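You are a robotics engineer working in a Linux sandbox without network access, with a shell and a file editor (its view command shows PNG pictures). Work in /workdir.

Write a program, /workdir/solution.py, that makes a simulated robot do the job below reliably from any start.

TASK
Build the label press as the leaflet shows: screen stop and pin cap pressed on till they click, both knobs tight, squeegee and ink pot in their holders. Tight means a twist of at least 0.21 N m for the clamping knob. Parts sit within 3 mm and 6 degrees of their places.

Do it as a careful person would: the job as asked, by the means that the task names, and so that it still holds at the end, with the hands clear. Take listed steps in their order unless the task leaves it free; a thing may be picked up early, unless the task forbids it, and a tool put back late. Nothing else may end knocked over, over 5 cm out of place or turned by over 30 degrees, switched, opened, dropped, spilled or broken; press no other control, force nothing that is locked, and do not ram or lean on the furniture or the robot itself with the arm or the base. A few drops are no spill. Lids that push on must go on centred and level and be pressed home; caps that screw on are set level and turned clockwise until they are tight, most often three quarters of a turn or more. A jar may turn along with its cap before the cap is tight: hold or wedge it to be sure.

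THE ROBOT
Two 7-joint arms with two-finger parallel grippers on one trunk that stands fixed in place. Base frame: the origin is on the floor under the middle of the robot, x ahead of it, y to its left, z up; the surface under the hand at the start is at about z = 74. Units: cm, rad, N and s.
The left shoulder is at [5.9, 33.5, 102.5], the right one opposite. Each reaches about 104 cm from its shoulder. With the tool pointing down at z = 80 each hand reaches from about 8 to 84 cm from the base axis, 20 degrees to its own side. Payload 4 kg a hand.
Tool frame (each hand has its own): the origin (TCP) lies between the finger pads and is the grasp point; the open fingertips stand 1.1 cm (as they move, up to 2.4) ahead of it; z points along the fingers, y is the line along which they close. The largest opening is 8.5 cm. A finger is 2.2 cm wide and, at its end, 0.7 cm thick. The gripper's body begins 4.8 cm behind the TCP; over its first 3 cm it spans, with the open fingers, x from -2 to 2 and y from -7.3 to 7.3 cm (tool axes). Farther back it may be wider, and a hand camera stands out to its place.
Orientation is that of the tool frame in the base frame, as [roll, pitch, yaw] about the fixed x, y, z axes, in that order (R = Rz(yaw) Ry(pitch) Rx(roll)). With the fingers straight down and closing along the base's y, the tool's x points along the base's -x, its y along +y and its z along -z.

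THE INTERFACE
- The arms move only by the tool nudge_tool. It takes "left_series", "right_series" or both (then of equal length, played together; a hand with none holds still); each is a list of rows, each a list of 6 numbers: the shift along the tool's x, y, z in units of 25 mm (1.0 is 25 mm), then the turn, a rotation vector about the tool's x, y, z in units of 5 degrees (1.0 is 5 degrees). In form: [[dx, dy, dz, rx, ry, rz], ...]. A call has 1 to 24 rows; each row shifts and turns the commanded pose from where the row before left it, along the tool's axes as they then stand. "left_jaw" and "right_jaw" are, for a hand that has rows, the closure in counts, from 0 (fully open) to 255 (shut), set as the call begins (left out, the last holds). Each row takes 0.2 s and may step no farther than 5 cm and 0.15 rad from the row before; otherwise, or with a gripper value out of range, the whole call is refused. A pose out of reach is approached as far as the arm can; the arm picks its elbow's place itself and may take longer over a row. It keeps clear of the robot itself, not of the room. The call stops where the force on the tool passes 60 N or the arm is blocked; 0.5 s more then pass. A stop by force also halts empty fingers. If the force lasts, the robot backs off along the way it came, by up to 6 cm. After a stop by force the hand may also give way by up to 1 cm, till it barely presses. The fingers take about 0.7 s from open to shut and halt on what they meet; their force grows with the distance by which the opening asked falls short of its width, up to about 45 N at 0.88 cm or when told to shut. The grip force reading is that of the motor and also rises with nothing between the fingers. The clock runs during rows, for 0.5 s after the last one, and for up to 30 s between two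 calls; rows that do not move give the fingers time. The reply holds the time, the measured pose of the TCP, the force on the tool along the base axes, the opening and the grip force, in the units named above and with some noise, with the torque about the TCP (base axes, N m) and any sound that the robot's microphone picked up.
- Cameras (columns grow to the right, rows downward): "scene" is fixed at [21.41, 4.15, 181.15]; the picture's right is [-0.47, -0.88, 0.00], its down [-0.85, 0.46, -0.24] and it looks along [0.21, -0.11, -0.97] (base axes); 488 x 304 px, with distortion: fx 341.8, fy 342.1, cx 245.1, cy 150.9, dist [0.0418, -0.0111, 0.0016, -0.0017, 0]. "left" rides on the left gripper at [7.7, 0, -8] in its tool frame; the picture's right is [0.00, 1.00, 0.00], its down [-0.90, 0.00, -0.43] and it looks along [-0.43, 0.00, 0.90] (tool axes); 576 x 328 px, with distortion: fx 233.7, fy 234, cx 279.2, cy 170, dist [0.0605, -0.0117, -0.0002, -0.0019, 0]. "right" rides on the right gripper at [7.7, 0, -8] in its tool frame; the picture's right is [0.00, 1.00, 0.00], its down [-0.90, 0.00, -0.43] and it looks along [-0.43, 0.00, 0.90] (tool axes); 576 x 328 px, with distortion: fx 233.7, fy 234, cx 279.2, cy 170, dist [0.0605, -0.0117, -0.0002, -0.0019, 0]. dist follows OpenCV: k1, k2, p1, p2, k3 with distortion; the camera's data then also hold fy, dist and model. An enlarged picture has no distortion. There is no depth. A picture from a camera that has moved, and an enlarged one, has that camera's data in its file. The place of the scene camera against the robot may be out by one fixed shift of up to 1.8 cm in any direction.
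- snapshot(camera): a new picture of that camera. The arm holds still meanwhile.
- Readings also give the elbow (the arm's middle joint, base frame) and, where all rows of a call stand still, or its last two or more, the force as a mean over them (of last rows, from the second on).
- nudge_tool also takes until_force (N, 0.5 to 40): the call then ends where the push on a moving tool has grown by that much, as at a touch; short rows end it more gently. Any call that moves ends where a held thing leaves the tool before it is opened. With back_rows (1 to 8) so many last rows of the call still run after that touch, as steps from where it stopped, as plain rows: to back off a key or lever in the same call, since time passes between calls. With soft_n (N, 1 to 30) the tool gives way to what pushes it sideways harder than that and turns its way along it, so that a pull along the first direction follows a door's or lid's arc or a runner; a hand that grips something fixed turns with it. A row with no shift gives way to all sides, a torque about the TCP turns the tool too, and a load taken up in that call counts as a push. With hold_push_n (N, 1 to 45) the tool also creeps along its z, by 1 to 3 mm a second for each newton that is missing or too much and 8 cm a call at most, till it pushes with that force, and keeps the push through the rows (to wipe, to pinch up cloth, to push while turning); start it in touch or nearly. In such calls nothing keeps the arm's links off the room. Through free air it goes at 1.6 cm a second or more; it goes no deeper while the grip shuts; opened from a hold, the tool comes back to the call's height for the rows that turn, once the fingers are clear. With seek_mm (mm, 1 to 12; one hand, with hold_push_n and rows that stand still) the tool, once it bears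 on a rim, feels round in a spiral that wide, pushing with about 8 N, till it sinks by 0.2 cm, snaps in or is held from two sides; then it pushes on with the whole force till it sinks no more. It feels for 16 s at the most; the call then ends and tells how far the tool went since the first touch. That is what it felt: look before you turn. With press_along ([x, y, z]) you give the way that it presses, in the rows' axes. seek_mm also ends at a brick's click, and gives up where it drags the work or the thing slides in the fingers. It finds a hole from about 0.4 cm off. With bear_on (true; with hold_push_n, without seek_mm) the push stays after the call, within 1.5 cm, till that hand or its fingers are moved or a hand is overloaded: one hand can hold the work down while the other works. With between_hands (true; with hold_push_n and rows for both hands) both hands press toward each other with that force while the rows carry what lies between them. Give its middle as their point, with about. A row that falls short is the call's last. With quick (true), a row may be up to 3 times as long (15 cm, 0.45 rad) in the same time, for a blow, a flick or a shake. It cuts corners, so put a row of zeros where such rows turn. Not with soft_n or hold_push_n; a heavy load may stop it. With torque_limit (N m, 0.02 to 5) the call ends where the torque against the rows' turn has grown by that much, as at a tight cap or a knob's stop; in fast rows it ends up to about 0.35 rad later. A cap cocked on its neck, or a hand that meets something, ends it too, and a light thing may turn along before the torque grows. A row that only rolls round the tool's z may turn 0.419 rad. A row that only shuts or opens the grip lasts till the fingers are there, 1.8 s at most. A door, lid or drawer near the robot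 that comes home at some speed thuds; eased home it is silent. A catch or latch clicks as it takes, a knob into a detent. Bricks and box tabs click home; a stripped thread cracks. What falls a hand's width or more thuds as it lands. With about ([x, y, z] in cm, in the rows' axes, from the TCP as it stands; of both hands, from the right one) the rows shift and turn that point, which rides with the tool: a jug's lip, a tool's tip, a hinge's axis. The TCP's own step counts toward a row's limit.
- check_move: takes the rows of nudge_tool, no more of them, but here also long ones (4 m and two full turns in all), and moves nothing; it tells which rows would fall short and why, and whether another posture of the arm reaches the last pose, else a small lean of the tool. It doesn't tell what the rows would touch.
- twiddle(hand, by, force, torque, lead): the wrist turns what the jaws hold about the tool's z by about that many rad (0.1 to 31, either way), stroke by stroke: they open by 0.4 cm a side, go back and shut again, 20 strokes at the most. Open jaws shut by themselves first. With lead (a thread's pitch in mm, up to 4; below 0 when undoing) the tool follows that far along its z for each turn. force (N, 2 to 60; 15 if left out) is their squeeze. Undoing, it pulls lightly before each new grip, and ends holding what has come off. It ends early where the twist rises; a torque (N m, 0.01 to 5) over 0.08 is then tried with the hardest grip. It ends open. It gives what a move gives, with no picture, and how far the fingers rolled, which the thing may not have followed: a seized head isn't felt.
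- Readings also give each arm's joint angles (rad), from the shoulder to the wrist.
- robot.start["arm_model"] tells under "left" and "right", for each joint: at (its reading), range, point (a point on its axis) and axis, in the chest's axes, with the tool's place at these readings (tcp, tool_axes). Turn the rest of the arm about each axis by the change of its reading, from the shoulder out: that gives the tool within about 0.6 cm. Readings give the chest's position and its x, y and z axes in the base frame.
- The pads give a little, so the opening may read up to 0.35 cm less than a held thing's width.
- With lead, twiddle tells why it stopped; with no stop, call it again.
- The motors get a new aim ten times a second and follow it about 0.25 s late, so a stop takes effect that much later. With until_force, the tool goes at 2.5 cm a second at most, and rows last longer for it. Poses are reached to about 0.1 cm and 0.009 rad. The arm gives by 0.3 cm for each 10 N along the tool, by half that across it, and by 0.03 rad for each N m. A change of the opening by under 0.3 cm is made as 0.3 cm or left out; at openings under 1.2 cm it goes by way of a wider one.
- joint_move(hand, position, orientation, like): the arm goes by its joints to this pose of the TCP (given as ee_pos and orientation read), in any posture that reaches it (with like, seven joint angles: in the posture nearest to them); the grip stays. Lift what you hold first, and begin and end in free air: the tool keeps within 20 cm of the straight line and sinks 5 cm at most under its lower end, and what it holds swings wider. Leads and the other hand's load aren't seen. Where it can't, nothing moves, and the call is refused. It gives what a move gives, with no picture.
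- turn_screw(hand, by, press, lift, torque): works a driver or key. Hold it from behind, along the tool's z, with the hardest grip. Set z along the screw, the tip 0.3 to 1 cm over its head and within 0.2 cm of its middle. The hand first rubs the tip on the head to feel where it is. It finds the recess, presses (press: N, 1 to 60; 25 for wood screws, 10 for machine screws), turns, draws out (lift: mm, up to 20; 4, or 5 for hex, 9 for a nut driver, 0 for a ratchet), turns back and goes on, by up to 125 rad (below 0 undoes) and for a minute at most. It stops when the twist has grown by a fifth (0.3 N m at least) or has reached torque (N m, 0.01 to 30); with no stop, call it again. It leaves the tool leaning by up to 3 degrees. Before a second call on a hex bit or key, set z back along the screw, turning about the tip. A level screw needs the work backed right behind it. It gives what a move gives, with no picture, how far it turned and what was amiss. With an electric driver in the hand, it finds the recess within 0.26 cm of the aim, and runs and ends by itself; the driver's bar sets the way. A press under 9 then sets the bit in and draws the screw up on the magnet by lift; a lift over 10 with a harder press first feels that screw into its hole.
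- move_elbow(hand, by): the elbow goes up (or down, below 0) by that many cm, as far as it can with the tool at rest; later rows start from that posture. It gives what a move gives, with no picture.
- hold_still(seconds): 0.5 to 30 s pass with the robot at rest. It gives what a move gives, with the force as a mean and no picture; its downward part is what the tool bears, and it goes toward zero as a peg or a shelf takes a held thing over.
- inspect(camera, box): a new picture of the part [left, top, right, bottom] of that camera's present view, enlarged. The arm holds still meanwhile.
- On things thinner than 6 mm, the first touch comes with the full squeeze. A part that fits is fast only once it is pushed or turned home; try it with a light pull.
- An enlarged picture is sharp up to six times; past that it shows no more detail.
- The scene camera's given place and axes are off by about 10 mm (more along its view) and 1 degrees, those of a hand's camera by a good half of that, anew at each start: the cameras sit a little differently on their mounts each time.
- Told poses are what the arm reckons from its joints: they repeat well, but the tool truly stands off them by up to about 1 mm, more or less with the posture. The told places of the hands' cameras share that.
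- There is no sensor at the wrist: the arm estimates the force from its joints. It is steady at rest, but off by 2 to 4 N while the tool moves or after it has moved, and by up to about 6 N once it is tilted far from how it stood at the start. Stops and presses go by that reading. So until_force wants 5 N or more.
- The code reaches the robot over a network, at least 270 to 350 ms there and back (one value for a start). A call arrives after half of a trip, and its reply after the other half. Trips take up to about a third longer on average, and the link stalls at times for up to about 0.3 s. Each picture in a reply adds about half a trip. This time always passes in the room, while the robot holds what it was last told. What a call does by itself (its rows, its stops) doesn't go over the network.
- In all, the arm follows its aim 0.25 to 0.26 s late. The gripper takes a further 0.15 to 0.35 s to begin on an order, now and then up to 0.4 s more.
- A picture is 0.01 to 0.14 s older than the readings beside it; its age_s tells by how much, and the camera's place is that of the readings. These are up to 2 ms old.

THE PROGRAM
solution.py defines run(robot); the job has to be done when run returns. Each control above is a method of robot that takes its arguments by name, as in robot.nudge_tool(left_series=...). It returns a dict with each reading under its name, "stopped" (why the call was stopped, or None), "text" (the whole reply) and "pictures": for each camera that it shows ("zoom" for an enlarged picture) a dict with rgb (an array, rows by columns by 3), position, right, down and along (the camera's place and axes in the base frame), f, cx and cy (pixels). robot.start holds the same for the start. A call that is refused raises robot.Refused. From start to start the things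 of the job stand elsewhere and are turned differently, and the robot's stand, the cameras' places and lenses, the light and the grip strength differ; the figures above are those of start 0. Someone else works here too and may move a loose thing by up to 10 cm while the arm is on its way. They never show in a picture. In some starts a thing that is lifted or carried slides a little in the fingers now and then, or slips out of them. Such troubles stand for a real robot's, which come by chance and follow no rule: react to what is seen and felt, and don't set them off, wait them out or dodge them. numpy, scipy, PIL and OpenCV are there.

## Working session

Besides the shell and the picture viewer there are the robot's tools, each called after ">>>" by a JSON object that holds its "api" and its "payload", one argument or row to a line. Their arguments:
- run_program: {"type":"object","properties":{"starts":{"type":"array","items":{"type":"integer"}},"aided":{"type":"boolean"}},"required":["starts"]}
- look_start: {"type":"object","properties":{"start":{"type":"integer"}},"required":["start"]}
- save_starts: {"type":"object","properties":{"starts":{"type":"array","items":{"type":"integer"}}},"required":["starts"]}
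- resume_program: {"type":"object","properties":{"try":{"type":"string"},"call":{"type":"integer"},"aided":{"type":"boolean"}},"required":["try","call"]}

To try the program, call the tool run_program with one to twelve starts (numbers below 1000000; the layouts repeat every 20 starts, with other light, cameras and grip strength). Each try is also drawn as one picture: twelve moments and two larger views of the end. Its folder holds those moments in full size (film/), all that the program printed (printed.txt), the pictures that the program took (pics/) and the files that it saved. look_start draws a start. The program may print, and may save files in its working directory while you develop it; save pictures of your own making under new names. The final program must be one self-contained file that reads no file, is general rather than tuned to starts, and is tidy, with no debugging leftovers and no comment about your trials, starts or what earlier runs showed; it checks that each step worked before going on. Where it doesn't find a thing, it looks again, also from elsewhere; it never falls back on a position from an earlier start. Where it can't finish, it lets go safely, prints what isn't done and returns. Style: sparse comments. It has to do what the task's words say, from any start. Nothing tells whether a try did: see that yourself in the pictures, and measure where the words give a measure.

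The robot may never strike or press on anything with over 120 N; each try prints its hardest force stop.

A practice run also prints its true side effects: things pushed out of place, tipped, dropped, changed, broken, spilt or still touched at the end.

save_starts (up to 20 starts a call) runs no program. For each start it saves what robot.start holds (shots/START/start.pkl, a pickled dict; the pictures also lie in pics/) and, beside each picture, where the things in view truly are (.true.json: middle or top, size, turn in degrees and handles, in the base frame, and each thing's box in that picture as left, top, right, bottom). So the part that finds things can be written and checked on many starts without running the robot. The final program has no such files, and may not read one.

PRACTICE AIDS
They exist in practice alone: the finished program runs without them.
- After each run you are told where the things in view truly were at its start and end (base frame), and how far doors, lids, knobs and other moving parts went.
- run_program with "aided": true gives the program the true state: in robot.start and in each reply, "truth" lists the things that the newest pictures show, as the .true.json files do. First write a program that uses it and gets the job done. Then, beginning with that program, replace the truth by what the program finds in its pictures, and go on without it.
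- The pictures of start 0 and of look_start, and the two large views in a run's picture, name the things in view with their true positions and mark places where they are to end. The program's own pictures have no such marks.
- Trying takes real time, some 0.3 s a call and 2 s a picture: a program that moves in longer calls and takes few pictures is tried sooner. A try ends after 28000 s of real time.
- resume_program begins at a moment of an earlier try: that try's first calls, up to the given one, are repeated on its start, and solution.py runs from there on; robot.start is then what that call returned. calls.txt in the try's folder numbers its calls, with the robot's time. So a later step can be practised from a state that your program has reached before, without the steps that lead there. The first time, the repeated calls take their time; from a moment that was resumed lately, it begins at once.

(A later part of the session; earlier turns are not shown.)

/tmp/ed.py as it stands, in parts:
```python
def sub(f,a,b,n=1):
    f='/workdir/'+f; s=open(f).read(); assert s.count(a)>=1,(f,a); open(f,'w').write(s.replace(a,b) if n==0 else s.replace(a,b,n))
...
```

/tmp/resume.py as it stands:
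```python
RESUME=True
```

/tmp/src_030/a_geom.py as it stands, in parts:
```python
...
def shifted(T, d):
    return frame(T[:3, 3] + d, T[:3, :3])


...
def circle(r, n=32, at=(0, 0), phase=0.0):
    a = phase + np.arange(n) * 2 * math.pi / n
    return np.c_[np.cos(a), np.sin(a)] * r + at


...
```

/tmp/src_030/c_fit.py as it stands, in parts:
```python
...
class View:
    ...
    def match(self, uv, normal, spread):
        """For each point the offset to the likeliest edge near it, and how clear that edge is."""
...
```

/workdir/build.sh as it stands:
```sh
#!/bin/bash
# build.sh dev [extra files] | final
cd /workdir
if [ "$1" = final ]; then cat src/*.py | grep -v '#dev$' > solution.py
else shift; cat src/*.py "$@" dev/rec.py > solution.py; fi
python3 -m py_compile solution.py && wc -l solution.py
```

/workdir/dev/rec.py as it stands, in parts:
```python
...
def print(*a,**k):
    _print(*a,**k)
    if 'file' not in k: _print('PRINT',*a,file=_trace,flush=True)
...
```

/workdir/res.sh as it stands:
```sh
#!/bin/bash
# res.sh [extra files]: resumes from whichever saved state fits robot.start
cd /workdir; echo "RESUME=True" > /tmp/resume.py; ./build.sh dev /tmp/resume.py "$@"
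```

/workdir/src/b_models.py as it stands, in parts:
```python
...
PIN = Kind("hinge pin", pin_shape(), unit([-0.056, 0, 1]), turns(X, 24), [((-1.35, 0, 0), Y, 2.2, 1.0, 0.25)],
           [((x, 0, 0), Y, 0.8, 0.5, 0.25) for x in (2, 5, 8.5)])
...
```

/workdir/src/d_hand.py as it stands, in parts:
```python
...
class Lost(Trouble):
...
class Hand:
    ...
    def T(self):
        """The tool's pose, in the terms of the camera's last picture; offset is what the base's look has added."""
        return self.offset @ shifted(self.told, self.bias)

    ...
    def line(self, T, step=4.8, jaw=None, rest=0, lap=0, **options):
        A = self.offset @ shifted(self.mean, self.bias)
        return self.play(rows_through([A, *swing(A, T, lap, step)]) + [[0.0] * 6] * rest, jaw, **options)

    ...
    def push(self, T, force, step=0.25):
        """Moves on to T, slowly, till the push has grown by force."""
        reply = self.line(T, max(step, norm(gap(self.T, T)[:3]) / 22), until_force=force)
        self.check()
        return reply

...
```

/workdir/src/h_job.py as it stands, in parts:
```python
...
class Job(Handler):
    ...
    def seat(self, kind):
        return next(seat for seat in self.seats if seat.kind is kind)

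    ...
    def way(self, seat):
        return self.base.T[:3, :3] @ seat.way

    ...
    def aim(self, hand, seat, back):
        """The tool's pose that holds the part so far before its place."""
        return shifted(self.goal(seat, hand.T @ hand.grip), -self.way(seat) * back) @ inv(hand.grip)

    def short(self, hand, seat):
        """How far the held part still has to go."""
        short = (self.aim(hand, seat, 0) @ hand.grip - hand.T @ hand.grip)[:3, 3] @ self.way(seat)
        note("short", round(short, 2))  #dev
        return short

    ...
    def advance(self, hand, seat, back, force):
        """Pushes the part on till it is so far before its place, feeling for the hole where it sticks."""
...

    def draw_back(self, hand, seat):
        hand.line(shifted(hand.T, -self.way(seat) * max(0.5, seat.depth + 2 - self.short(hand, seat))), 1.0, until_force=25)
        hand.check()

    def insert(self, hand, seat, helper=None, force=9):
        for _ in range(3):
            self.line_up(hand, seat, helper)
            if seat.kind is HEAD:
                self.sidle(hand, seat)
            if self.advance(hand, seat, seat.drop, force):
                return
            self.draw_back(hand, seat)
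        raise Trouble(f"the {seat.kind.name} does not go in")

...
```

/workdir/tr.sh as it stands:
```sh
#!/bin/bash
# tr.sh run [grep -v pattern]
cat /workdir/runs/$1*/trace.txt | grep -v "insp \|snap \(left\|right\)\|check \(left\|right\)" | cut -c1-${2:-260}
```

```bash
cd /workdir && cat src/c_fit.py | sed -n 1,150p
```

```text
# ---------------------------------------------------------------- fitting shapes to pictures

class View:
    """One picture as a pinhole image. fix is the camera's true place against its told one."""

    def __init__(self, pic, fix=None, tint=None):
        self.K = np.array([[pic["f"], 0, pic["cx"]], [0, pic.get("fy", pic["f"]), pic["cy"]], [0, 0, 1.0]])
        self.rgb = np.ascontiguousarray(pic["rgb"])
        h, w = self.rgb.shape[:2]
        self.valid = np.ones((h, w), bool)
        if pic.get("dist") is not None:
            u, v = cv2.initUndistortRectifyMap(self.K, np.array(pic["dist"], float), None, self.K, (w, h), cv2.CV_32F)
            self.rgb = cv2.remap(self.rgb, u, v, cv2.INTER_CUBIC, borderMode=cv2.BORDER_REPLICATE)
            self.valid = (u > 2) & (u < w - 3) & (v > 2) & (v < h - 3)
        axes = np.c_[pic["right"], pic["down"], pic["along"]]
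        self.told = frame(pic["position"], Rotation.from_matrix(axes).as_matrix())
        self.fix = np.eye(4) if fix is None else fix
        self.tint, self.mount, self.fingers = tint, np.eye(4), []
        self.develop()

    def develop(self):
        self.f, (self.h, self.w) = self.K[0, 0], self.rgb.shape[:2]
        light = np.log(cv2.GaussianBlur(self.rgb.astype(np.float32), (0, 0), 0.7) + 30)
        grey = light.mean(2, keepdims=True)
        self.image = np.ascontiguousarray(0.58 * grey + 1.5 * (light - grey))

    def coarse(self, point, density):
        """The same view, shrunk to about so many pixels a cm at this point."""
        view = copy.copy(self)
        s = min(1.0, density * apply(inv(self.T), point)[2] / self.f)
        size = round(self.w * s), round(self.h * s)
        sx, sy = size[0] / self.w, size[1] / self.h
        view.K = np.array([[sx, 0, sx / 2 - 0.5], [0, sy, sy / 2 - 0.5], [0, 0, 1]]) @ self.K
        view.rgb = cv2.resize(self.rgb, size, interpolation=cv2.INTER_AREA)
        view.valid = cv2.resize(np.uint8(self.valid), size, interpolation=cv2.INTER_NEAREST) > 0
        view.develop()
        gx, gy = (cv2.Sobel(view.image, -1, *d, scale=1 / 8) for d in ((1, 0), (0, 1)))
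        g = np.array([((gx * math.cos(a) + gy * math.sin(a)) ** 2).sum(2) for a in np.arange(8) * math.pi / 8])
        view.edges = g / (g + 0.035 ** 2) * (g / (g + np.roll(g, 4, 0) + 1e-9)) ** 2
        return view

    def slide(self, shape, T, reach, others=()):
        """For each shift of up to reach pixels, how much of the shape's edges the coarse picture shows; and their sum."""
        k = self.visible(shape, T, others, 260)
        _, uv, normal = self.lines(shape, T, k)
        way = np.round(np.arctan2(normal[:, 1], normal[:, 0]) * 8 / math.pi).astype(int) % 8
        edges = np.pad(self.edges, ((0, 0), (reach, reach), (reach, reach)), constant_values=0.1)
        windows = np.lib.stride_tricks.sliding_window_view(edges, (2 * reach + 1,) * 2, (1, 2))
        weights = self.weights(shape, T, k)
        return np.tensordot(weights, windows[(way, *self.cells(uv))], 1), weights.sum() + 1e-6

    @property
    def T(self):
        return self.told @ self.fix

    @property
    def tool(self):
        return self.told @ inv(self.mount)

    @property
    def screens(self):
        return [(shape, self.tool) for shape in self.fingers]

    @property
    def eye(self):
        return self.T[:3, 3]

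    def pixels(self, P):
        C = apply(inv(self.T), P)
        return (C / np.maximum(C[..., 2:], 1e-3)) @ self.K[:2].T

    def cells(self, uv):
        return (np.clip(uv[..., 1] + 0.5, 0, self.h - 1).astype(int), np.clip(uv[..., 0] + 0.5, 0, self.w - 1).astype(int))

    def inside(self, uv):
        return ((uv > 3) & (uv < (self.w - 4, self.h - 4))).all(-1) & self.valid[self.cells(uv)]

    def on_level(self, uv, z):
        uv = np.asarray(uv, float)
        d = np.concatenate([uv, np.ones(uv.shape[:-1] + (1,))], -1) @ np.linalg.inv(self.K).T @ self.T[:3, :3].T
        return self.eye + d * ((z - self.eye[2]) / np.minimum(d[..., 2], -1e-3))[..., None]

    def open_to(self, P, others=()):
        free = self.inside(self.pixels(P))
        for shape, T in [*self.screens, *others]:
            k = np.flatnonzero(free)
            free[k] = ~shape.hides(apply(inv(T), P[k]), apply(inv(T), self.eye), 0.05)
        return free

    def visible(self, shape, T, others=(), most=700):
        eye = apply(inv(T), self.eye)
        k = shape.facing(eye)
        k = k[self.open_to(apply(T, shape.P[k]), others)]
        k = k[~shape.hides(shape.P[k], eye)]
        return k[np.linspace(0, len(k) - 1, most).astype(int)] if len(k) > most else k

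    def lines(self, shape, T, k):
        """Where the edge points k fall in the picture, and the normals of their edges there."""
        P = apply(T, shape.P[k])
        uv = self.pixels(P)
        along = unit(self.pixels(P + 0.01 * shape.tangent[k] @ T[:3, :3].T) - uv)
        return P, uv, np.c_[-along[:, 1], along[:, 0]]

    def weights(self, shape, T, k):
        """An edge counts for less where it is foreshortened."""
        ray = unit(apply(inv(T), self.eye) - shape.P[k])
        return shape.weight[k] * np.linalg.norm(np.cross(ray, shape.tangent[k]), axis=1)

    def steps(self, uv, normal, reach):
        """The strength of the picture's edges along each normal, from -reach to reach pixels."""
        s = np.arange(-reach - 1, reach + 2, dtype=np.float32)
        total = 0
        for side in (-2.0, 0.0, 2.0):
            at = (uv + side * np.c_[normal[:, 1], -normal[:, 0]])[:, None] + s[:, None] * normal[:, None]
            total = total + cv2.remap(self.image, at.astype(np.float32), None, cv2.INTER_LINEAR,
                                      borderMode=cv2.BORDER_REPLICATE)
        return np.linalg.norm(total[:, 2:] - total[:, :-2], axis=2) / 6

    def match(self, uv, normal, spread):
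        """For each point the offset to the likeliest edge near it, and how clear that edge is."""
        reach = int(min(2.5 * spread.max() + 2, 45))
        g = self.steps(uv, normal, reach)
        a, b, c = g[:, :-2], g[:, 1:-1], g[:, 2:]
        s = np.arange(1 - reach, reach)
        clear = np.where((b > a) & (b >= c), b * b / (b * b + EDGE ** 2), 0)
        k = (clear * (b + 0.01) ** 0.3 * np.exp(-0.5 * (s / spread[:, None]) ** 2)).argmax(1)
        i = np.arange(len(k))
        a, b, c = a[i, k], b[i, k], c[i, k]
        return s[k] + 0.5 * (a - c) / np.minimum(a - 2 * b + c, -1e-9) * (clear[i, k] > 0), clear[i, k]

    def pull(self, shape, T, k, spread, aim=None, swell=0.0):
        """Residuals in cm, their weights, and how they change as the shape moves or swells, or the camera moves."""
        P, uv, normal = self.lines(shape, T, k)
        C = apply(inv(self.T), P)
        scale = self.f / C[:, 2]
        g = np.c_[normal, -(normal * C[:, :2]).sum(1) / C[:, 2]]
        world = g @ self.T[:3, :3].T
        out = shape.outward(k, apply(inv(T), self.eye), world @ T[:3, :3])
        uv, spread = uv + normal * (swell * out * scale)[:, None], np.maximum(spread * scale, 0.9)
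        offset, clear = self.match(uv, normal, spread) if aim is None else (((aim - uv) * normal).sum(1), 1)
        near = 1 / (1 + (offset / (0.7 * spread)) ** 2) ** 2
        return (offset / scale, self.weights(shape, T, k) * clear * near, np.c_[world, np.cross(P - T[:3, 3], world), out],
                -np.c_[g, np.cross(C, g)])


EDGE = 0.014
POINT_ERROR = 0.06
SWELL = 0.03  # how far outlines may seem to stand out, or in, as a whole
```

```bash
cd /workdir && for d in runs/030_*; do echo "$d: $(cat $d/printed.txt | tr '\n' ';') $(tail -1 $d/calls.txt)"; done; for d in runs/029_* runs/028_*; do echo "$d: $(grep PRINT $d/trace.txt | cut -c7- | tr '\n' ';')"; done
```

```text
runs/030_start400: the pin cap lies otherwise than was thought;The press is built.; 722 1436.1 s nudge_tool
runs/030_start401: the fingers missed the screen stop;the squeegee is no longer where it lay;the squeegee slipped out of the fingers;The press is built.; 830 1646.8 s nudge_tool
runs/030_start402: The press is built.; 733 1510.4 s move_elbow
runs/030_start403: the platen slipped out of the fingers;the pin cap slipped out of the fingers;The press is built.; 872 1723.9 s nudge_tool
runs/030_start405: the screen slipped out of the fingers;no grasp suits the screen;The press is built.; 887 1736.6 s nudge_tool
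runs/030_start406: The press is built.; 751 1506.4 s move_elbow
runs/030_start407: the base is not where it was;the hinge pin is not in its place;the squeegee slipped out of the fingers;the squeegee slipped out of the fingers;Stopping: the squeegee is not to be found;Not done: squeegee; 1518 2722.6 s nudge_tool
runs/030_start408: the fingers missed the platen post;The press is built.; 752 1469.0 s move_elbow
runs/030_start412: the fingers missed the pin cap;The press is built.; 799 1549.5 s nudge_tool
runs/030_start413: The press is built.; 722 1504.2 s nudge_tool
runs/030_start414: the fingers missed the platen post;The press is built.; 803 1558.8 s nudge_tool
runs/030_start416: the fingers missed the clamp bar;The press is built.; 759 1522.1 s nudge_tool
runs/029_start304: the platen slipped out of the fingers;the fingers met something on their way to the screen;the screen is no longer where it lay;The press is built.;# worst 0.22 screen stop unseen; platen post unseen; platen unseen; knob [-0.13  0.1  -0.15] t0 y0;# real 3043 s, waiting 2952 s; robot 1508 s;
runs/029_start309: The press is built.;# worst 0.21 platen unseen;# real 2952 s, waiting 2874 s; robot 1496 s;
runs/029_start310: the pin cap slipped out of the fingers;The press is built.;# worst 0.20 ;# real 3013 s, waiting 2929 s; robot 1643 s;
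runs/029_start311: the pin cap lies otherwise than was thought;The press is built.;# worst 0.22 platen post unseen; pin cap [ 0.09 -0.05 -0.2 ] t0 y0;# real 2820 s, waiting 2737 s; robot 1517 s;
runs/029_start312: the ink pot slipped out of the fingers;The press is built.;# worst 0.22 screen stop unseen; platen post unseen; platen unseen; hinge pin [-0.09  0.05 -0.2 ] t0 y0;# real 2994 s, waiting 2909 s; robot 1611 s;
runs/029_start315: the platen post slipped out of the fingers;The press is built.;# worst 0.22 platen post unseen; pin cap [ 0.   -0.09 -0.2 ] t0 y0;# real 2944 s, waiting 2862 s; robot 1486 s;
runs/029_start317: the pin cap lies otherwise than was thought;The press is built.;# worst 0.25 clamp bar [-0.16  0.1  -0.15] t0 y1; knob [-0.15  0.06 -0.15] t0 y0; knob [-0.15  0.14 -0.15] t0 y0;# real 2735 s, waiting 2648 s; robot 1483 s;
runs/029_start318: the pin cap lies otherwise than was thought;The press is built.;# worst 0.20 platen post unseen; platen unseen; squeegee [ 0.07  0.05 -0.1 ] t4 y0;# real 3233 s, waiting 3146 s; robot 1742 s;
runs/029_start319: the screen stop slipped out of the fingers;the screen stop slipped out of the fingers;the screen slipped out of the fingers;The press is built.;# worst 0.25 platen post unseen; hinge pin [-0.15  0.01 -0.2 ] t0 y0; knob [-0.16  0.07 -0.15] t0 y0;# real 3062 s, waiting 2961 s; robot 1668 s;
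runs/029_start321: the fingers missed the knob;The press is built.;# worst 0.23 platen post unseen; platen unseen; pin cap [-0.05 -0.1  -0.2 ] t0 y0;# real 2949 s, waiting 2864 s; robot 1578 s;
runs/029_start333: the right arm was stopped: stopped in row 3 (right hand): the force on the tool changed by as much as was asked; the commanded pose now lies on the row's line, as far along as the tool got;The press is built.;# worst 0.26 screen stop unseen; platen post unseen; platen unseen; hinge pin [-0.09 -0.01 -0.2 ] t0 y0; pin cap [ 0.04 -0.17 -0.2 ] t0 y0; knob [-0.2  -0.01 -0.15] t0 y0;# real 2925 s, waiting 2843 s; robot 1471 s;
runs/029_start336: the fingers missed the platen;The press is built.;# worst 0.21 screen stop unseen; platen post unseen; platen unseen;# real 2946 s, waiting 2860 s; robot 1555 s;
runs/028_start300: The press is built.;# worst 0.27 platen post unseen; knob [ 0.    0.23 -0.15] t0 y0;# real 2375 s, waiting 2315 s; robot 1463 s;
runs/028_start301: the platen is no longer where it lay;the press head does not go in;The press is built.;# worst 0.24 platen post unseen; platen unseen; hinge pin [-0.03 -0.1  -0.2 ] t0 y0; pin cap [-0.01 -0.13 -0.2 ] t0 y0; squeegee [-0.02  0.04 -0.1 ] t4 y0;# real 2865 s, waiting 2794 s; robot 1701 s;
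runs/028_start302: the platen post slipped out of the fingers;the hinge block slipped out of the fingers;the ink pot slipped out of the fingers;The press is built.;# worst 0.23 screen stop unseen; platen post unseen; platen unseen; hinge pin [ 0.04 -0.1  -0.2 ] t0 y0;# real 2882 s, waiting 2798 s; robot 1676 s;
runs/028_start303: the squeegee slipped out of the fingers;The press is built.;# worst 0.22 screen stop unseen; platen post unseen; platen unseen;# real 2669 s, waiting 2607 s; robot 1591 s;
runs/028_start305: the screen slipped out of the fingers;the screen slipped out of the fingers;The press is built.;# worst 0.23 knob [-0.1   0.14 -0.15] t0 y0;# real 2563 s, waiting 2485 s; robot 1564 s;
runs/028_start306: The press is built.;# worst 0.28 platen unseen; hinge pin [-0.11 -0.   -0.2 ] t0 y0; pin cap [-0.09  0.03 -0.2 ] t0 y0; clamp bar [-0.13  0.2  -0.15] t0 y1; knob [-0.12  0.19 -0.15] t0 y0; knob [-0.12  0.11 -0.15] t0 y0;# real 2587 s, waiting 2527 s; robot 1484 s;
runs/028_start307: The press is built.;# worst 0.26 screen stop unseen; platen post unseen; platen unseen; clamp bar [ 0.2   0.07 -0.15] t0 y0;# real 2469 s, waiting 2411 s; robot 1395 s;
runs/028_start308: The press is built.;# worst 0.25 platen unseen; hinge pin [-0.08 -0.06 -0.2 ] t0 y0; clamp bar [ 0.19  0.   -0.15] t0 y1;# real 2498 s, waiting 2442 s; robot 1468 s;
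runs/028_start313: the clamp bar slipped out of the fingers;The press is built.;# worst 6.78 platen post unseen; platen unseen; pin cap [-0.04 -0.12 -0.2 ] t0 y0; clamp bar [ 6.09 -1.37 -2.65] t43 y8; knob [-0.16  0.09 -0.15] t0 y0;# real 2576 s, waiting 2488 s; robot 1577 s;
runs/028_start314: the squeegee slipped out of the fingers;The press is built.;# worst 0.30 platen post unseen; platen unseen; press head [ 0.25 -0.15 -0.06] t0 y-1; hinge pin [ 0.14 -0.1  -0.2 ] t0 y0; pin cap [ 0.16 -0.16 -0.1 ] t0 y0;# real 2641 s, waiting 2578 s; robot 1583 s;
runs/028_start316: the base is not where it was;the hinge pin is not in its place;the fingers missed the knob;The press is built.;# worst 0.24 screen stop unseen; platen post unseen; platen unseen; screen [ 0.22 -0.01 -0.09] t0 y0; knob [ 0.13  0.14 -0.15] t0 y0;# real 2944 s, waiting 2862 s; robot 1807 s;
runs/028_start332: the fingers missed the clamp bar;the squeegee slipped out of the fingers;The press is built.;# worst 0.29 platen unseen; hinge pin [-0.2   0.04 -0.2 ] t0 y0; pin cap [-0.12  0.1  -0.2 ] t0 y0; knob [-0.1   0.19 -0.15] t0 y0;# real 2693 s, waiting 2616 s; robot 1671 s;
```

```bash
cd /workdir && python3 - <<'E'
import sys; sys.path.insert(0,'/tmp')
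from ed import *
f='src/h_job.py'
sub(f,'''    def draw_back(self, hand, seat):''','''    def thread(self, hand, seat):
        """Finds the bore by touching spot after spot, for the long pin would swivel if its tip were rubbed about."""
        offset = hand.offset
        for y, z in ((0, 0), (0, 0), *circle(0.22, 6), *circle(0.42, 10)):
            hand.offset = shifted(offset, self.base.T[:3, :3] @ (0, y, z))
            start = self.aim(hand, seat, seat.depth + 0.5)
            hand.line(start, 0.5)
            hand.push(shifted(start, self.way(seat) * 1.8), 7, 0.1)
            if self.short(hand, seat) < seat.depth - 1:
                return True
            hand.line(start, 0.5)
        hand.offset = offset
        return False

    def draw_back(self, hand, seat):''')
sub(f,'''            if self.advance(hand, seat, seat.drop, force):
                return''','''            if (seat.kind is not PIN or self.thread(hand, seat)) and self.advance(hand, seat, seat.drop, force):
                return''')
E
grep -n "def circle" -A4 src/a_geom.py
cat > dev/pin.py <<'E'

_lu=Job.line_up
def _lu2(self,hand,seat,helper=None):
    _lu(self,hand,seat,helper)
    if seat.kind is PIN: hand.offset=shifted(hand.offset,self.base.T[:3,:3]@ERR)
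Job.line_up=_lu2
_fit=Job.fit
def _fit2(self,seat):
    _fit(self,seat); raise Lost('dev end')
Job.fit=_fit2
Job.stand_clear=lambda self:None
E
echo "ERR=(0,0.3,0.15)" > /tmp/e0.py; ./res.sh /tmp/e0.py dev/pin.py
```

```text
82:def circle(r, n=32, at=(0, 0), phase=0.0):
83-    a = phase + np.arange(n) * 2 * math.pi / n
84-    return np.c_[np.cos(a), np.sin(a)] * r + at
85-
86-
2800 solution.py
```

>>> {"api": "resume_program", "payload": {
  "try": "028_start316",
  "call": 315,
  "aided": true
}}

```text
start 316: the program crashed; ended at 494 s after 0 calls; force stops 0; side effects: none; picture: runs/034_start316/film.png
truly, at the start (base frame, cm): press base middle [42.5, -21.0, 77.3], turned -90.0 degrees; platen post middle [33.0, -4.5, 76.0], turned 89.0 degrees; label platen middle [32.2, 4.4, 75.0], turned 25.0 degrees; hinge block middle [50.3, 2.3, 77.7], turned 141.0 degrees; hinge block middle [57.9, -53.8, 77.7], turned -106.0 degrees; press head middle [32.1, -48.1, 75.7], turned -157.0 degrees; hinge pin middle [56.4, 8.4, 76.4], turned 0.0 degrees; printing screen middle [40.6, -60.9, 74.7], turned 87.0 degrees; clamp bar middle [63.7, -11.4, 74.5], turned -110.0 degrees; squeegee middle [40.3, 23.4, 74.9], turned -98.0 degrees; white ink pot middle [49.8, 17.8, 76.0], turned -5.0 degrees; pin cap middle [52.5, -38.3, 75.0], turned 102.0 degrees; screen stop middle [31.2, 25.4, 74.9], turned 72.0 degrees; clamping knob middle [26.3, -25.7, 75.1], turned -171.0 degrees; clamping knob middle [53.0, -45.8, 75.1], turned 72.0 degrees; leaflet middle [79.6, -17.9, 87.3], turned -94.0 degrees
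truly, at the end (base frame, cm): press base middle [42.5, -21.0, 77.3], turned -90.0 degrees; platen post middle [39.3, -21.0, 76.7], turned 90.0 degrees; label platen middle [39.4, -21.1, 78.7], turned 90.0 degrees; hinge block middle [53.0, -15.7, 78.4], turned 89.0 degrees; hinge block middle [53.0, -26.4, 78.4], turned -90.0 degrees; press head middle [50.8, -20.9, 81.1], turned -95.0 degrees; hinge pin middle [56.4, 8.4, 76.4], turned 0.0 degrees; printing screen middle [40.6, -60.9, 74.7], turned 87.0 degrees; clamp bar middle [63.7, -11.4, 74.5], turned -110.0 degrees; squeegee middle [40.3, 23.4, 74.9], turned -98.0 degrees; white ink pot middle [49.8, 17.8, 76.0], turned -5.0 degrees; pin cap middle [52.5, -38.3, 75.0], turned 102.0 degrees; screen stop middle [31.8, -21.0, 77.4], turned 34.0 degrees; clamping knob middle [26.3, -25.7, 75.1], turned -171.0 degrees; clamping knob middle [53.0, -45.8, 75.1], turned 72.0 degrees; leaflet middle [79.6, -17.9, 87.3], turned -94.0 degrees
Traceback (most recent call last):
  File "solution.py", line 2775, in run
    path=next(f for f in sorted(glob.glob('/workdir/runs/*/state_*.pkl'),reverse=True) if fits(f)); note('RESUMED',path)
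StopIteration
```

```bash
cd /workdir && cat > /tmp/cp.py <<'E'
import sys,re
d='/workdir/runs/'+sys.argv[1]; L=open(d+'/trace.txt').read().split('\n')
i=next(i for i,l in enumerate(L) if l.startswith('plan '+sys.argv[2]))
k=max(j for j in range(i) if L[j].startswith('CHECKPOINT')); n=int(L[k].split()[1])
m=max(j for j in range(k) if re.match(r' *# \d+ [\d.]+ ',L[j])); a,t=re.match(r' *# (\d+) ([\d.]+) ',L[m]).groups()
C=[l.split() for l in open(d+'/calls.txt') if l[0].isdigit()]
c=next(int(c[0]) for c in C if abs(float(c[1])-float(t))<0.06)
print(sys.argv[1],'checkpoint',n,'last move',a,'= call',c,'-> resume',n+c-int(a))
E
for r in 029_start311 029_start309 029_start312 028_start316; do python3 /tmp/cp.py $r "hinge pin"; done; grep -n "def fits" -A4 dev/rec.py
```

```text
029_start311 checkpoint 360 last move 358 = call 358 -> resume 360
029_start309 checkpoint 334 last move 332 = call 332 -> resume 334
029_start312 checkpoint 361 last move 359 = call 359 -> resume 361
028_start316 checkpoint 315 last move 313 = call 313 -> resume 315
93:        def fits(f):
94-            try: j=_peek(r,f)
95-            except Exception: return False
96-            return all(norm(np.subtract(j.state[k],robot.start[k]))<0.08 for k in('left_ee_pos','right_ee_pos')) and abs(j.state['t']-robot.start['t'])<8
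97-        path=next(f for f in sorted(glob.glob('/workdir/runs/*/state_*.pkl'),reverse=True) if fits(f)); note('RESUMED',path)
```

```bash
cd /workdir && ls runs/028_start316/ runs/029_start311 | tr '\n' ' '; sed -n 313,316p runs/028_start316/calls.txt; cat runs/034_start316/calls.txt | tail -3
```

```text
runs/028_start316/: calls.txt film film.png log.pkl marks.pkl pics printed.txt solution.py state_0.pkl state_136.pkl state_170.pkl state_200.pkl state_228.pkl state_259.pkl state_287.pkl state_315.pkl state_369.pkl state_416.pkl state_533.pkl state_588.pkl state_593.pkl state_625.pkl state_655.pkl state_669.pkl state_722.pkl state_862.pkl state_891.pkl trace.txt  runs/029_start311: calls.txt film film.png log.pkl marks.pkl pics printed.txt solution.py state_0.pkl state_154.pkl state_205.pkl state_236.pkl state_268.pkl state_297.pkl state_326.pkl state_360.pkl state_426.pkl state_487.pkl state_516.pkl state_572.pkl state_627.pkl state_707.pkl state_736.pkl trace.txt 313 502.3 s nudge_tool
314 502.6 s snapshot
315 503.1 s inspect
316 504.8 s check_move
313 492.4 s nudge_tool
314 492.7 s snapshot
315 493.3 s inspect
```

```bash
cd /workdir && sed -i "s/abs(j.state\['t'\]-robot.start\['t'\])<8/abs(j.state['t']-robot.start['t'])<60/" dev/rec.py && ./res.sh /tmp/e0.py dev/pin.py
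```

```text
2800 solution.py
```

>>> {"api": "resume_program", "payload": {
  "try": "029_start309",
  "call": 334,
  "aided": true
}}

```text
start 309: the program ran to its end; ended at 683 s after 66 calls; force stops 0; side effects: none; picture: runs/035_start309/film.png
truly, at the start (base frame, cm): press base middle [37.5, -21.0, 77.3], turned -90.0 degrees; platen post middle [19.9, -30.7, 76.0], turned -5.0 degrees; label platen middle [27.1, 22.9, 75.0], turned 95.0 degrees; hinge block middle [28.5, 1.0, 77.7], turned -8.0 degrees; hinge block middle [57.0, -24.2, 77.7], turned -27.0 degrees; press head middle [60.2, -47.3, 75.7], turned 11.0 degrees; hinge pin middle [51.4, 8.4, 76.4], turned 0.0 degrees; printing screen middle [40.7, -56.6, 74.7], turned -24.0 degrees; clamp bar middle [25.4, 12.5, 74.5], turned -22.0 degrees; squeegee middle [40.3, 24.2, 74.9], turned -103.0 degrees; white ink pot middle [55.0, 21.6, 76.0], turned 118.0 degrees; pin cap middle [47.9, -38.6, 75.0], turned 106.0 degrees; screen stop middle [36.3, 15.1, 74.9], turned -55.0 degrees; clamping knob middle [55.0, -38.9, 75.1], turned 29.0 degrees; clamping knob middle [31.7, -38.2, 75.1], turned 83.0 degrees; leaflet middle [72.3, -18.9, 87.3], turned -88.0 degrees
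truly, at the end (base frame, cm): press base middle [37.5, -21.0, 77.3], turned -90.0 degrees; platen post middle [34.3, -21.0, 76.7], turned 90.0 degrees; label platen middle [34.4, -21.0, 78.7], turned -90.0 degrees; hinge block middle [48.0, -15.7, 78.4], turned 90.0 degrees; hinge block middle [47.9, -26.3, 78.4], turned -90.0 degrees; press head middle [46.0, -21.0, 80.9], turned -90.0 degrees; hinge pin middle [47.9, -20.7, 80.4], turned 0.0 degrees; printing screen middle [40.7, -56.6, 74.7], turned -24.0 degrees; clamp bar middle [25.4, 12.5, 74.5], turned -22.0 degrees; squeegee middle [40.3, 24.2, 74.9], turned -103.0 degrees; white ink pot middle [55.0, 21.6, 76.0], turned 118.0 degrees; pin cap middle [47.9, -38.6, 75.0], turned 106.0 degrees; screen stop middle [26.8, -21.0, 77.4], turned 121.0 degrees; clamping knob middle [55.0, -38.9, 75.1], turned 29.0 degrees; clamping knob middle [31.7, -38.2, 75.1], turned 83.0 degrees; leaflet middle [72.3, -18.9, 87.3], turned -88.0 degrees
Stopping: dev end
Not done: hinge pin, pin cap, screen, clamp bar, knob, knob, ink pot, squeegee
# worst 56.20 hinge pin [ 0.  -0.1 -0.2] t0 y0; pin cap [10.22 -0.06 -5.6 ] t0 y0; screen [35.59  4.88 -6.09] t0 y-24; clamp bar [-33.47 -19.18  -6.55] t0 y-22; knob [20.77 10.54 -7.65] t0 y0; knob [14.77 10.54 -7.65] t0 y0; ink pot [-51.54  22.4   -0.78] t0 y0; squeegee [-35.91   7.69  -3.1 ] t0 y-13
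# real 154 s, waiting 148 s; robot 681 s
```

```bash
cd /workdir && ./tr.sh 035 200 | grep -v "joint\|move_\|TRUE" | sed -n '/line up/,$p' | head -70
```

```text
line up [ 0.013 -1.532 -0.354 0.016 -0. -0.006]
 # 365 625.1 nudge l2 [48.06, 0.96, 81.73] F[1.3, -0.3, -0.1] w2.24 
register [-0.012 0.002 0.022 -0.001 0.001 0. ] 0.68 301
register [ 0.032 0.069 0.051 -0.001 0. 0. ] 0.7 54
regard hinge pin (([ 0.02, 0. , -0.03, 0. , 0. , 0. ]), 0.6, 0.64) (([ 0.02, 0. , -0.03, 0. , 0. , 0. ]), 0.6, 0.64) (([ 0.02, 0. , -0.03, 0. , 0. , 0. ]), 0.6, 0.64)
line up [ 0.023 -0.145 -0.01 -0.004 0. 0.004]
 # 370 629.5 nudge l1 [48.06, 0.78, 81.7] F[1.4, -0.2, -0.2] w2.24 
 # 371 630.7 nudge l1 [47.77, 0.64, 81.55] F[1.7, -0.2, 0.5] w2.24 
 # 372 635.4 nudge l19 [47.82, -1.25, 81.6] F[2.0, 0.5, 0.1] w2.24 {'until_force': 7} 
short 12.28
 # 373 641.4 nudge l23 [47.85, -13.63, 81.67] F[4.4, 2.8, 3.2] w2.24 {'until_force': 12} 
short -0.1
 # 378 648.8 nudge r24 [35.89, -37.96, 104.2] F[-1.6, 1.2, 0.4] w8.51 
 # 379 653.7 nudge r20 [33.77, -59.82, 105.91] F[-0.1, 1.1, -0.8] w8.51 
 # 381 658.1 nudge l1 [47.84, -13.67, 81.68] F[1.5, 1.3, 0.2] w3.14 {'left_jaw': 162} 
 # 382 659.6 nudge l3 [47.75, -13.75, 83.6] F[0.8, 0.0, -0.4] w3.14 
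 # 383 660.9 nudge l2 [47.7, -13.73, 88.54] F[0.6, 0.6, -0.2] w3.14 
 # 384 662.7 nudge l1 [47.71, -13.76, 88.46] F[0.7, 0.8, 0.0] w8.51 {'left_jaw': 0} 
register [ 0.302 -0.01 0.138 0.001 -0. -0. ] 0.6 572
examine hinge pin [-0.023 -0.05 0.065 0. 0.018 0.003] 0.55 196 0.46 0
 # 388 669.5 nudge l17 [34.18, 60.06, 105.68] F[2.1, 0.4, -1.3] w8.51 
 # 392 675.1 nudge r2 [44.72, -15.0, 95.76] F[-2.1, 0.6, -1.8] w8.51 {'right_jaw': 0} 
register [ 0.049 0.043 0.013 0.001 -0.002 0. ] 0.65 502
examine hinge pin [ 0.007 -0.097 -0.068 0. -0.005 0.007] 0.45 170 0.3 0
 # 397 680.8 nudge r10 [49.04, -23.71, 92.48] F[-2.4, 1.4, -1.5] w8.51 {'right_jaw': 0} 
register [ 0.067 0.004 0.003 -0.002 0.001 0.001] 0.67 629
examine hinge pin [ 0.092 -0.118 -0.182 0. -0.015 0.009] 0.67 98 0.66 0
centre pin [0.01 0.09]
PRINT Stopping: dev end
Traceback (most recent call last):
 File "solution.py", line 2659, in run
 job.build()
 ~~~~~~~~~^^
 File "solution.py", line 2645, in build
 self.persist(self.fit, seat)
 ~~~~~~~~~~~~^^^^^^^^^^^^^^^^
 File "solution.py", line 2628, in persist
 return step(*arguments)
 File "solution.py", line 2676, in _fit2
 _fit(self,seat); raise Lost('dev end')
 ^^^^^^^^^^^^^^^^^^^^^
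<run_path>.Lost: dev end

PRINT Not done: hinge pin, pin cap, screen, clamp bar, knob, knob, ink pot, squeegee
 # 400 snap scene 
PRINT # worst 56.20 hinge pin [ 0.  -0.1 -0.2] t0 y0; pin cap [10.22 -0.06 -5.6 ] t0 y0; screen [35.59  4.88 -6.09] t0 y-24; clamp bar [-33.47 -19.18  -6.55] t0 y-22; knob [20.77 10.54 -7.65] t0 y0; k
PRINT # real 154 s, waiting 148 s; robot 681 s
```

```bash
cd /workdir && python3 - <<'E'
import sys; sys.path.insert(0,'/tmp')
from ed import *
sub('src/h_job.py',"((0, 0), (0, 0), *circle(0.22, 6), *circle(0.42, 10))","((0, 0), *circle(0.42, 6))")
E
grep -n "def thread" -A14 src/h_job.py; echo "ERR=(0,-0.5,0.3)" > /tmp/e0.py; ./res.sh /tmp/e0.py dev/pin.py
```

```text
187:    def thread(self, hand, seat):
188-        """Finds the bore by touching spot after spot, for the long pin would swivel if its tip were rubbed about."""
189-        offset = hand.offset
190-        for y, z in ((0, 0), *circle(0.42, 6)):
191-            hand.offset = shifted(offset, self.base.T[:3, :3] @ (0, y, z))
192-            start = self.aim(hand, seat, seat.depth + 0.5)
193-            hand.line(start, 0.5)
194-            hand.push(shifted(start, self.way(seat) * 1.8), 7, 0.1)
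195-            if self.short(hand, seat) < seat.depth - 1:
196-                return True
197-            hand.line(start, 0.5)
198-        hand.offset = offset
199-        return False
200-
201-    def draw_back(self, hand, seat):
2800 solution.py
```

>>> {"api": "resume_program", "payload": {
  "try": "029_start309",
  "call": 334,
  "aided": true
}}

```text
start 309: the program ran to its end; ended at 695 s after 75 calls; force stops 0; side effects: none; picture: runs/036_start309/film.png
truly, at the start (base frame, cm): press base middle [37.5, -21.0, 77.3], turned -90.0 degrees; platen post middle [19.9, -30.7, 76.0], turned -5.0 degrees; label platen middle [27.1, 22.9, 75.0], turned 95.0 degrees; hinge block middle [28.5, 1.0, 77.7], turned -8.0 degrees; hinge block middle [57.0, -24.2, 77.7], turned -27.0 degrees; press head middle [60.2, -47.3, 75.7], turned 11.0 degrees; hinge pin middle [51.4, 8.4, 76.4], turned 0.0 degrees; printing screen middle [40.7, -56.6, 74.7], turned -24.0 degrees; clamp bar middle [25.4, 12.5, 74.5], turned -22.0 degrees; squeegee middle [40.3, 24.2, 74.9], turned -103.0 degrees; white ink pot middle [55.0, 21.6, 76.0], turned 118.0 degrees; pin cap middle [47.9, -38.6, 75.0], turned 106.0 degrees; screen stop middle [36.3, 15.1, 74.9], turned -55.0 degrees; clamping knob middle [55.0, -38.9, 75.1], turned 29.0 degrees; clamping knob middle [31.7, -38.2, 75.1], turned 83.0 degrees; leaflet middle [72.3, -18.9, 87.3], turned -88.0 degrees
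truly, at the end (base frame, cm): press base middle [37.5, -21.0, 77.3], turned -90.0 degrees; platen post middle [34.3, -21.0, 76.7], turned 90.0 degrees; label platen middle [34.4, -21.0, 78.7], turned -90.0 degrees; hinge block middle [48.0, -15.7, 78.4], turned 90.0 degrees; hinge block middle [48.0, -26.5, 78.4], turned -90.0 degrees; press head middle [46.1, -21.2, 80.9], turned -90.0 degrees; hinge pin middle [48.0, -20.7, 80.5], turned -2.0 degrees; printing screen middle [40.7, -56.6, 74.7], turned -24.0 degrees; clamp bar middle [25.4, 12.5, 74.5], turned -22.0 degrees; squeegee middle [40.3, 24.2, 74.9], turned -103.0 degrees; white ink pot middle [55.0, 21.6, 76.0], turned 118.0 degrees; pin cap middle [47.9, -38.6, 75.0], turned 106.0 degrees; screen stop middle [26.8, -21.0, 77.4], turned 121.0 degrees; clamping knob middle [55.0, -38.9, 75.1], turned 29.0 degrees; clamping knob middle [31.7, -38.2, 75.1], turned 83.0 degrees; leaflet middle [72.3, -18.9, 87.3], turned -88.0 degrees
Stopping: dev end
Not done: hinge pin, pin cap, screen, clamp bar, knob, knob, ink pot, squeegee
# worst 56.20 pin cap [10.22 -0.06 -5.6 ] t0 y0; screen [35.59  4.88 -6.09] t0 y-24; clamp bar [-33.47 -19.18  -6.55] t0 y-22; knob [20.77 10.54 -7.65] t0 y0; knob [14.77 10.54 -7.65] t0 y0; ink pot [-51.54  22.4   -0.78] t0 y0; squeegee [-35.91   7.69  -3.1 ] t0 y-13
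# real 180 s, waiting 173 s; robot 693 s
```

```bash
cd /workdir && ./tr.sh 036 170 | grep -v "joint\|move_\|TRUE\|regard\|register" | sed -n '/line up/,/PRINT/p' | head -70
```

```text
line up [ 0.023 -1.17 0.004 -0. 0. -0.008]
 # 365 624.4 nudge l2 [48.08, 1.11, 82.16] F[1.7, 0.8, -0.5] w2.24 
line up [ 0.016 -0.239 -0.303 -0.003 0. -0.002]
 # 370 629.0 nudge l1 [48.1, 0.84, 81.87] F[2.3, 0.8, -0.4] w2.24 
line up [ 0.008 0.011 -0.057 -0.003 0. -0.003]
 # 375 633.4 nudge l1 [48.11, 0.87, 81.88] F[2.2, 0.9, -0.8] w2.24 
 # 376 634.8 nudge l2 [48.61, 0.74, 81.5] F[1.7, 1.2, -1.1] w2.24 
 # 377 638.6 nudge l19 [48.59, -0.2, 81.48] F[1.3, 2.1, -1.2] w2.24 {'until_force': 7} stopped in row 15 (left hand): TOUCH
short 13.3
 # 378 639.9 nudge l2 [48.67, 0.69, 81.54] F[1.8, 1.2, -0.9] w2.24 
 # 379 641.0 nudge l1 [48.16, 0.7, 81.55] F[1.8, 1.4, -0.2] w2.24 
 # 380 645.6 nudge l19 [48.11, -1.22, 81.53] F[1.2, 1.6, -1.1] w2.24 {'until_force': 7} 
short 12.27
 # 381 651.6 nudge l23 [48.1, -13.69, 81.8] F[-5.1, 3.4, 5.6] w2.24 {'until_force': 12} 
short -0.19
 # 386 659.2 nudge r24 [35.95, -37.99, 104.25] F[-0.4, 1.3, -1.4] w8.51 
 # 387 664.1 nudge r20 [33.81, -59.98, 105.86] F[-0.4, 2.3, -1.0] w8.51 
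 # 389 668.4 nudge l1 [48.11, -13.68, 81.81] F[-1.0, 0.3, -0.8] w3.14 {'left_jaw': 162} 
 # 390 669.9 nudge l3 [48.14, -13.65, 83.52] F[0.6, 0.7, -1.6] w3.14 
 # 391 671.2 nudge l2 [48.1, -13.63, 88.53] F[0.8, 0.7, -1.4] w3.14 
 # 392 673.1 nudge l1 [48.12, -13.64, 88.52] F[0.8, 0.3, -1.1] w8.51 {'left_jaw': 0} 
examine hinge pin [-0. 0.034 0.133 -0. 0.023 -0.004] 0.58 184 0.47 0
 # 396 680.0 nudge l17 [33.9, 60.06, 105.73] F[0.9, 1.3, -0.4] w8.51 
 # 400 685.5 nudge r2 [44.82, -14.91, 95.89] F[-1.7, 0.3, -2.4] w8.51 {'right_jaw': 0} 
examine hinge pin [ 0.006 0.041 -0.056 0. -0.005 -0.011] 0.48 166 0.36 0
 # 405 691.1 nudge r10 [48.98, -23.7, 92.51] F[-1.6, 2.1, 0.7] w8.51 {'right_jaw': 0} 
examine hinge pin [ 0.092 -0.001 -0.201 -0. -0.016 -0.001] 0.71 97 0.7 0
centre pin [0.01 0.09]
PRINT Stopping: dev end
```

```bash
cd /workdir && ./build.sh final && python3 /tmp/unused.py; cp solution.py /tmp/final_037.py; rm -rf /tmp/src_037; cp -r src /tmp/src_037; diff /tmp/final_030.py solution.py; awk 'length>140' solution.py | wc -l
```

```text
2636 solution.py
def run
attrs set()
note 0 max line 140 0
2254a2255,2268
>     def thread(self, hand, seat):
>         """Finds the bore by touching spot after spot, for the long pin would swivel if its tip were rubbed about."""
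>         offset = hand.offset
>         for y, z in ((0, 0), *circle(0.42, 6)):
>             hand.offset = shifted(offset, self.base.T[:3, :3] @ (0, y, z))
>             start = self.aim(hand, seat, seat.depth + 0.5)
>             hand.line(start, 0.5)
>             hand.push(shifted(start, self.way(seat) * 1.8), 7, 0.1)
>             if self.short(hand, seat) < seat.depth - 1:
>                 return True
>             hand.line(start, 0.5)
>         hand.offset = offset
>         return False
> 
2264c2278
<             if self.advance(hand, seat, seat.drop, force):
---
>             if (seat.kind is not PIN or self.thread(hand, seat)) and self.advance(hand, seat, seat.drop, force):
0
```

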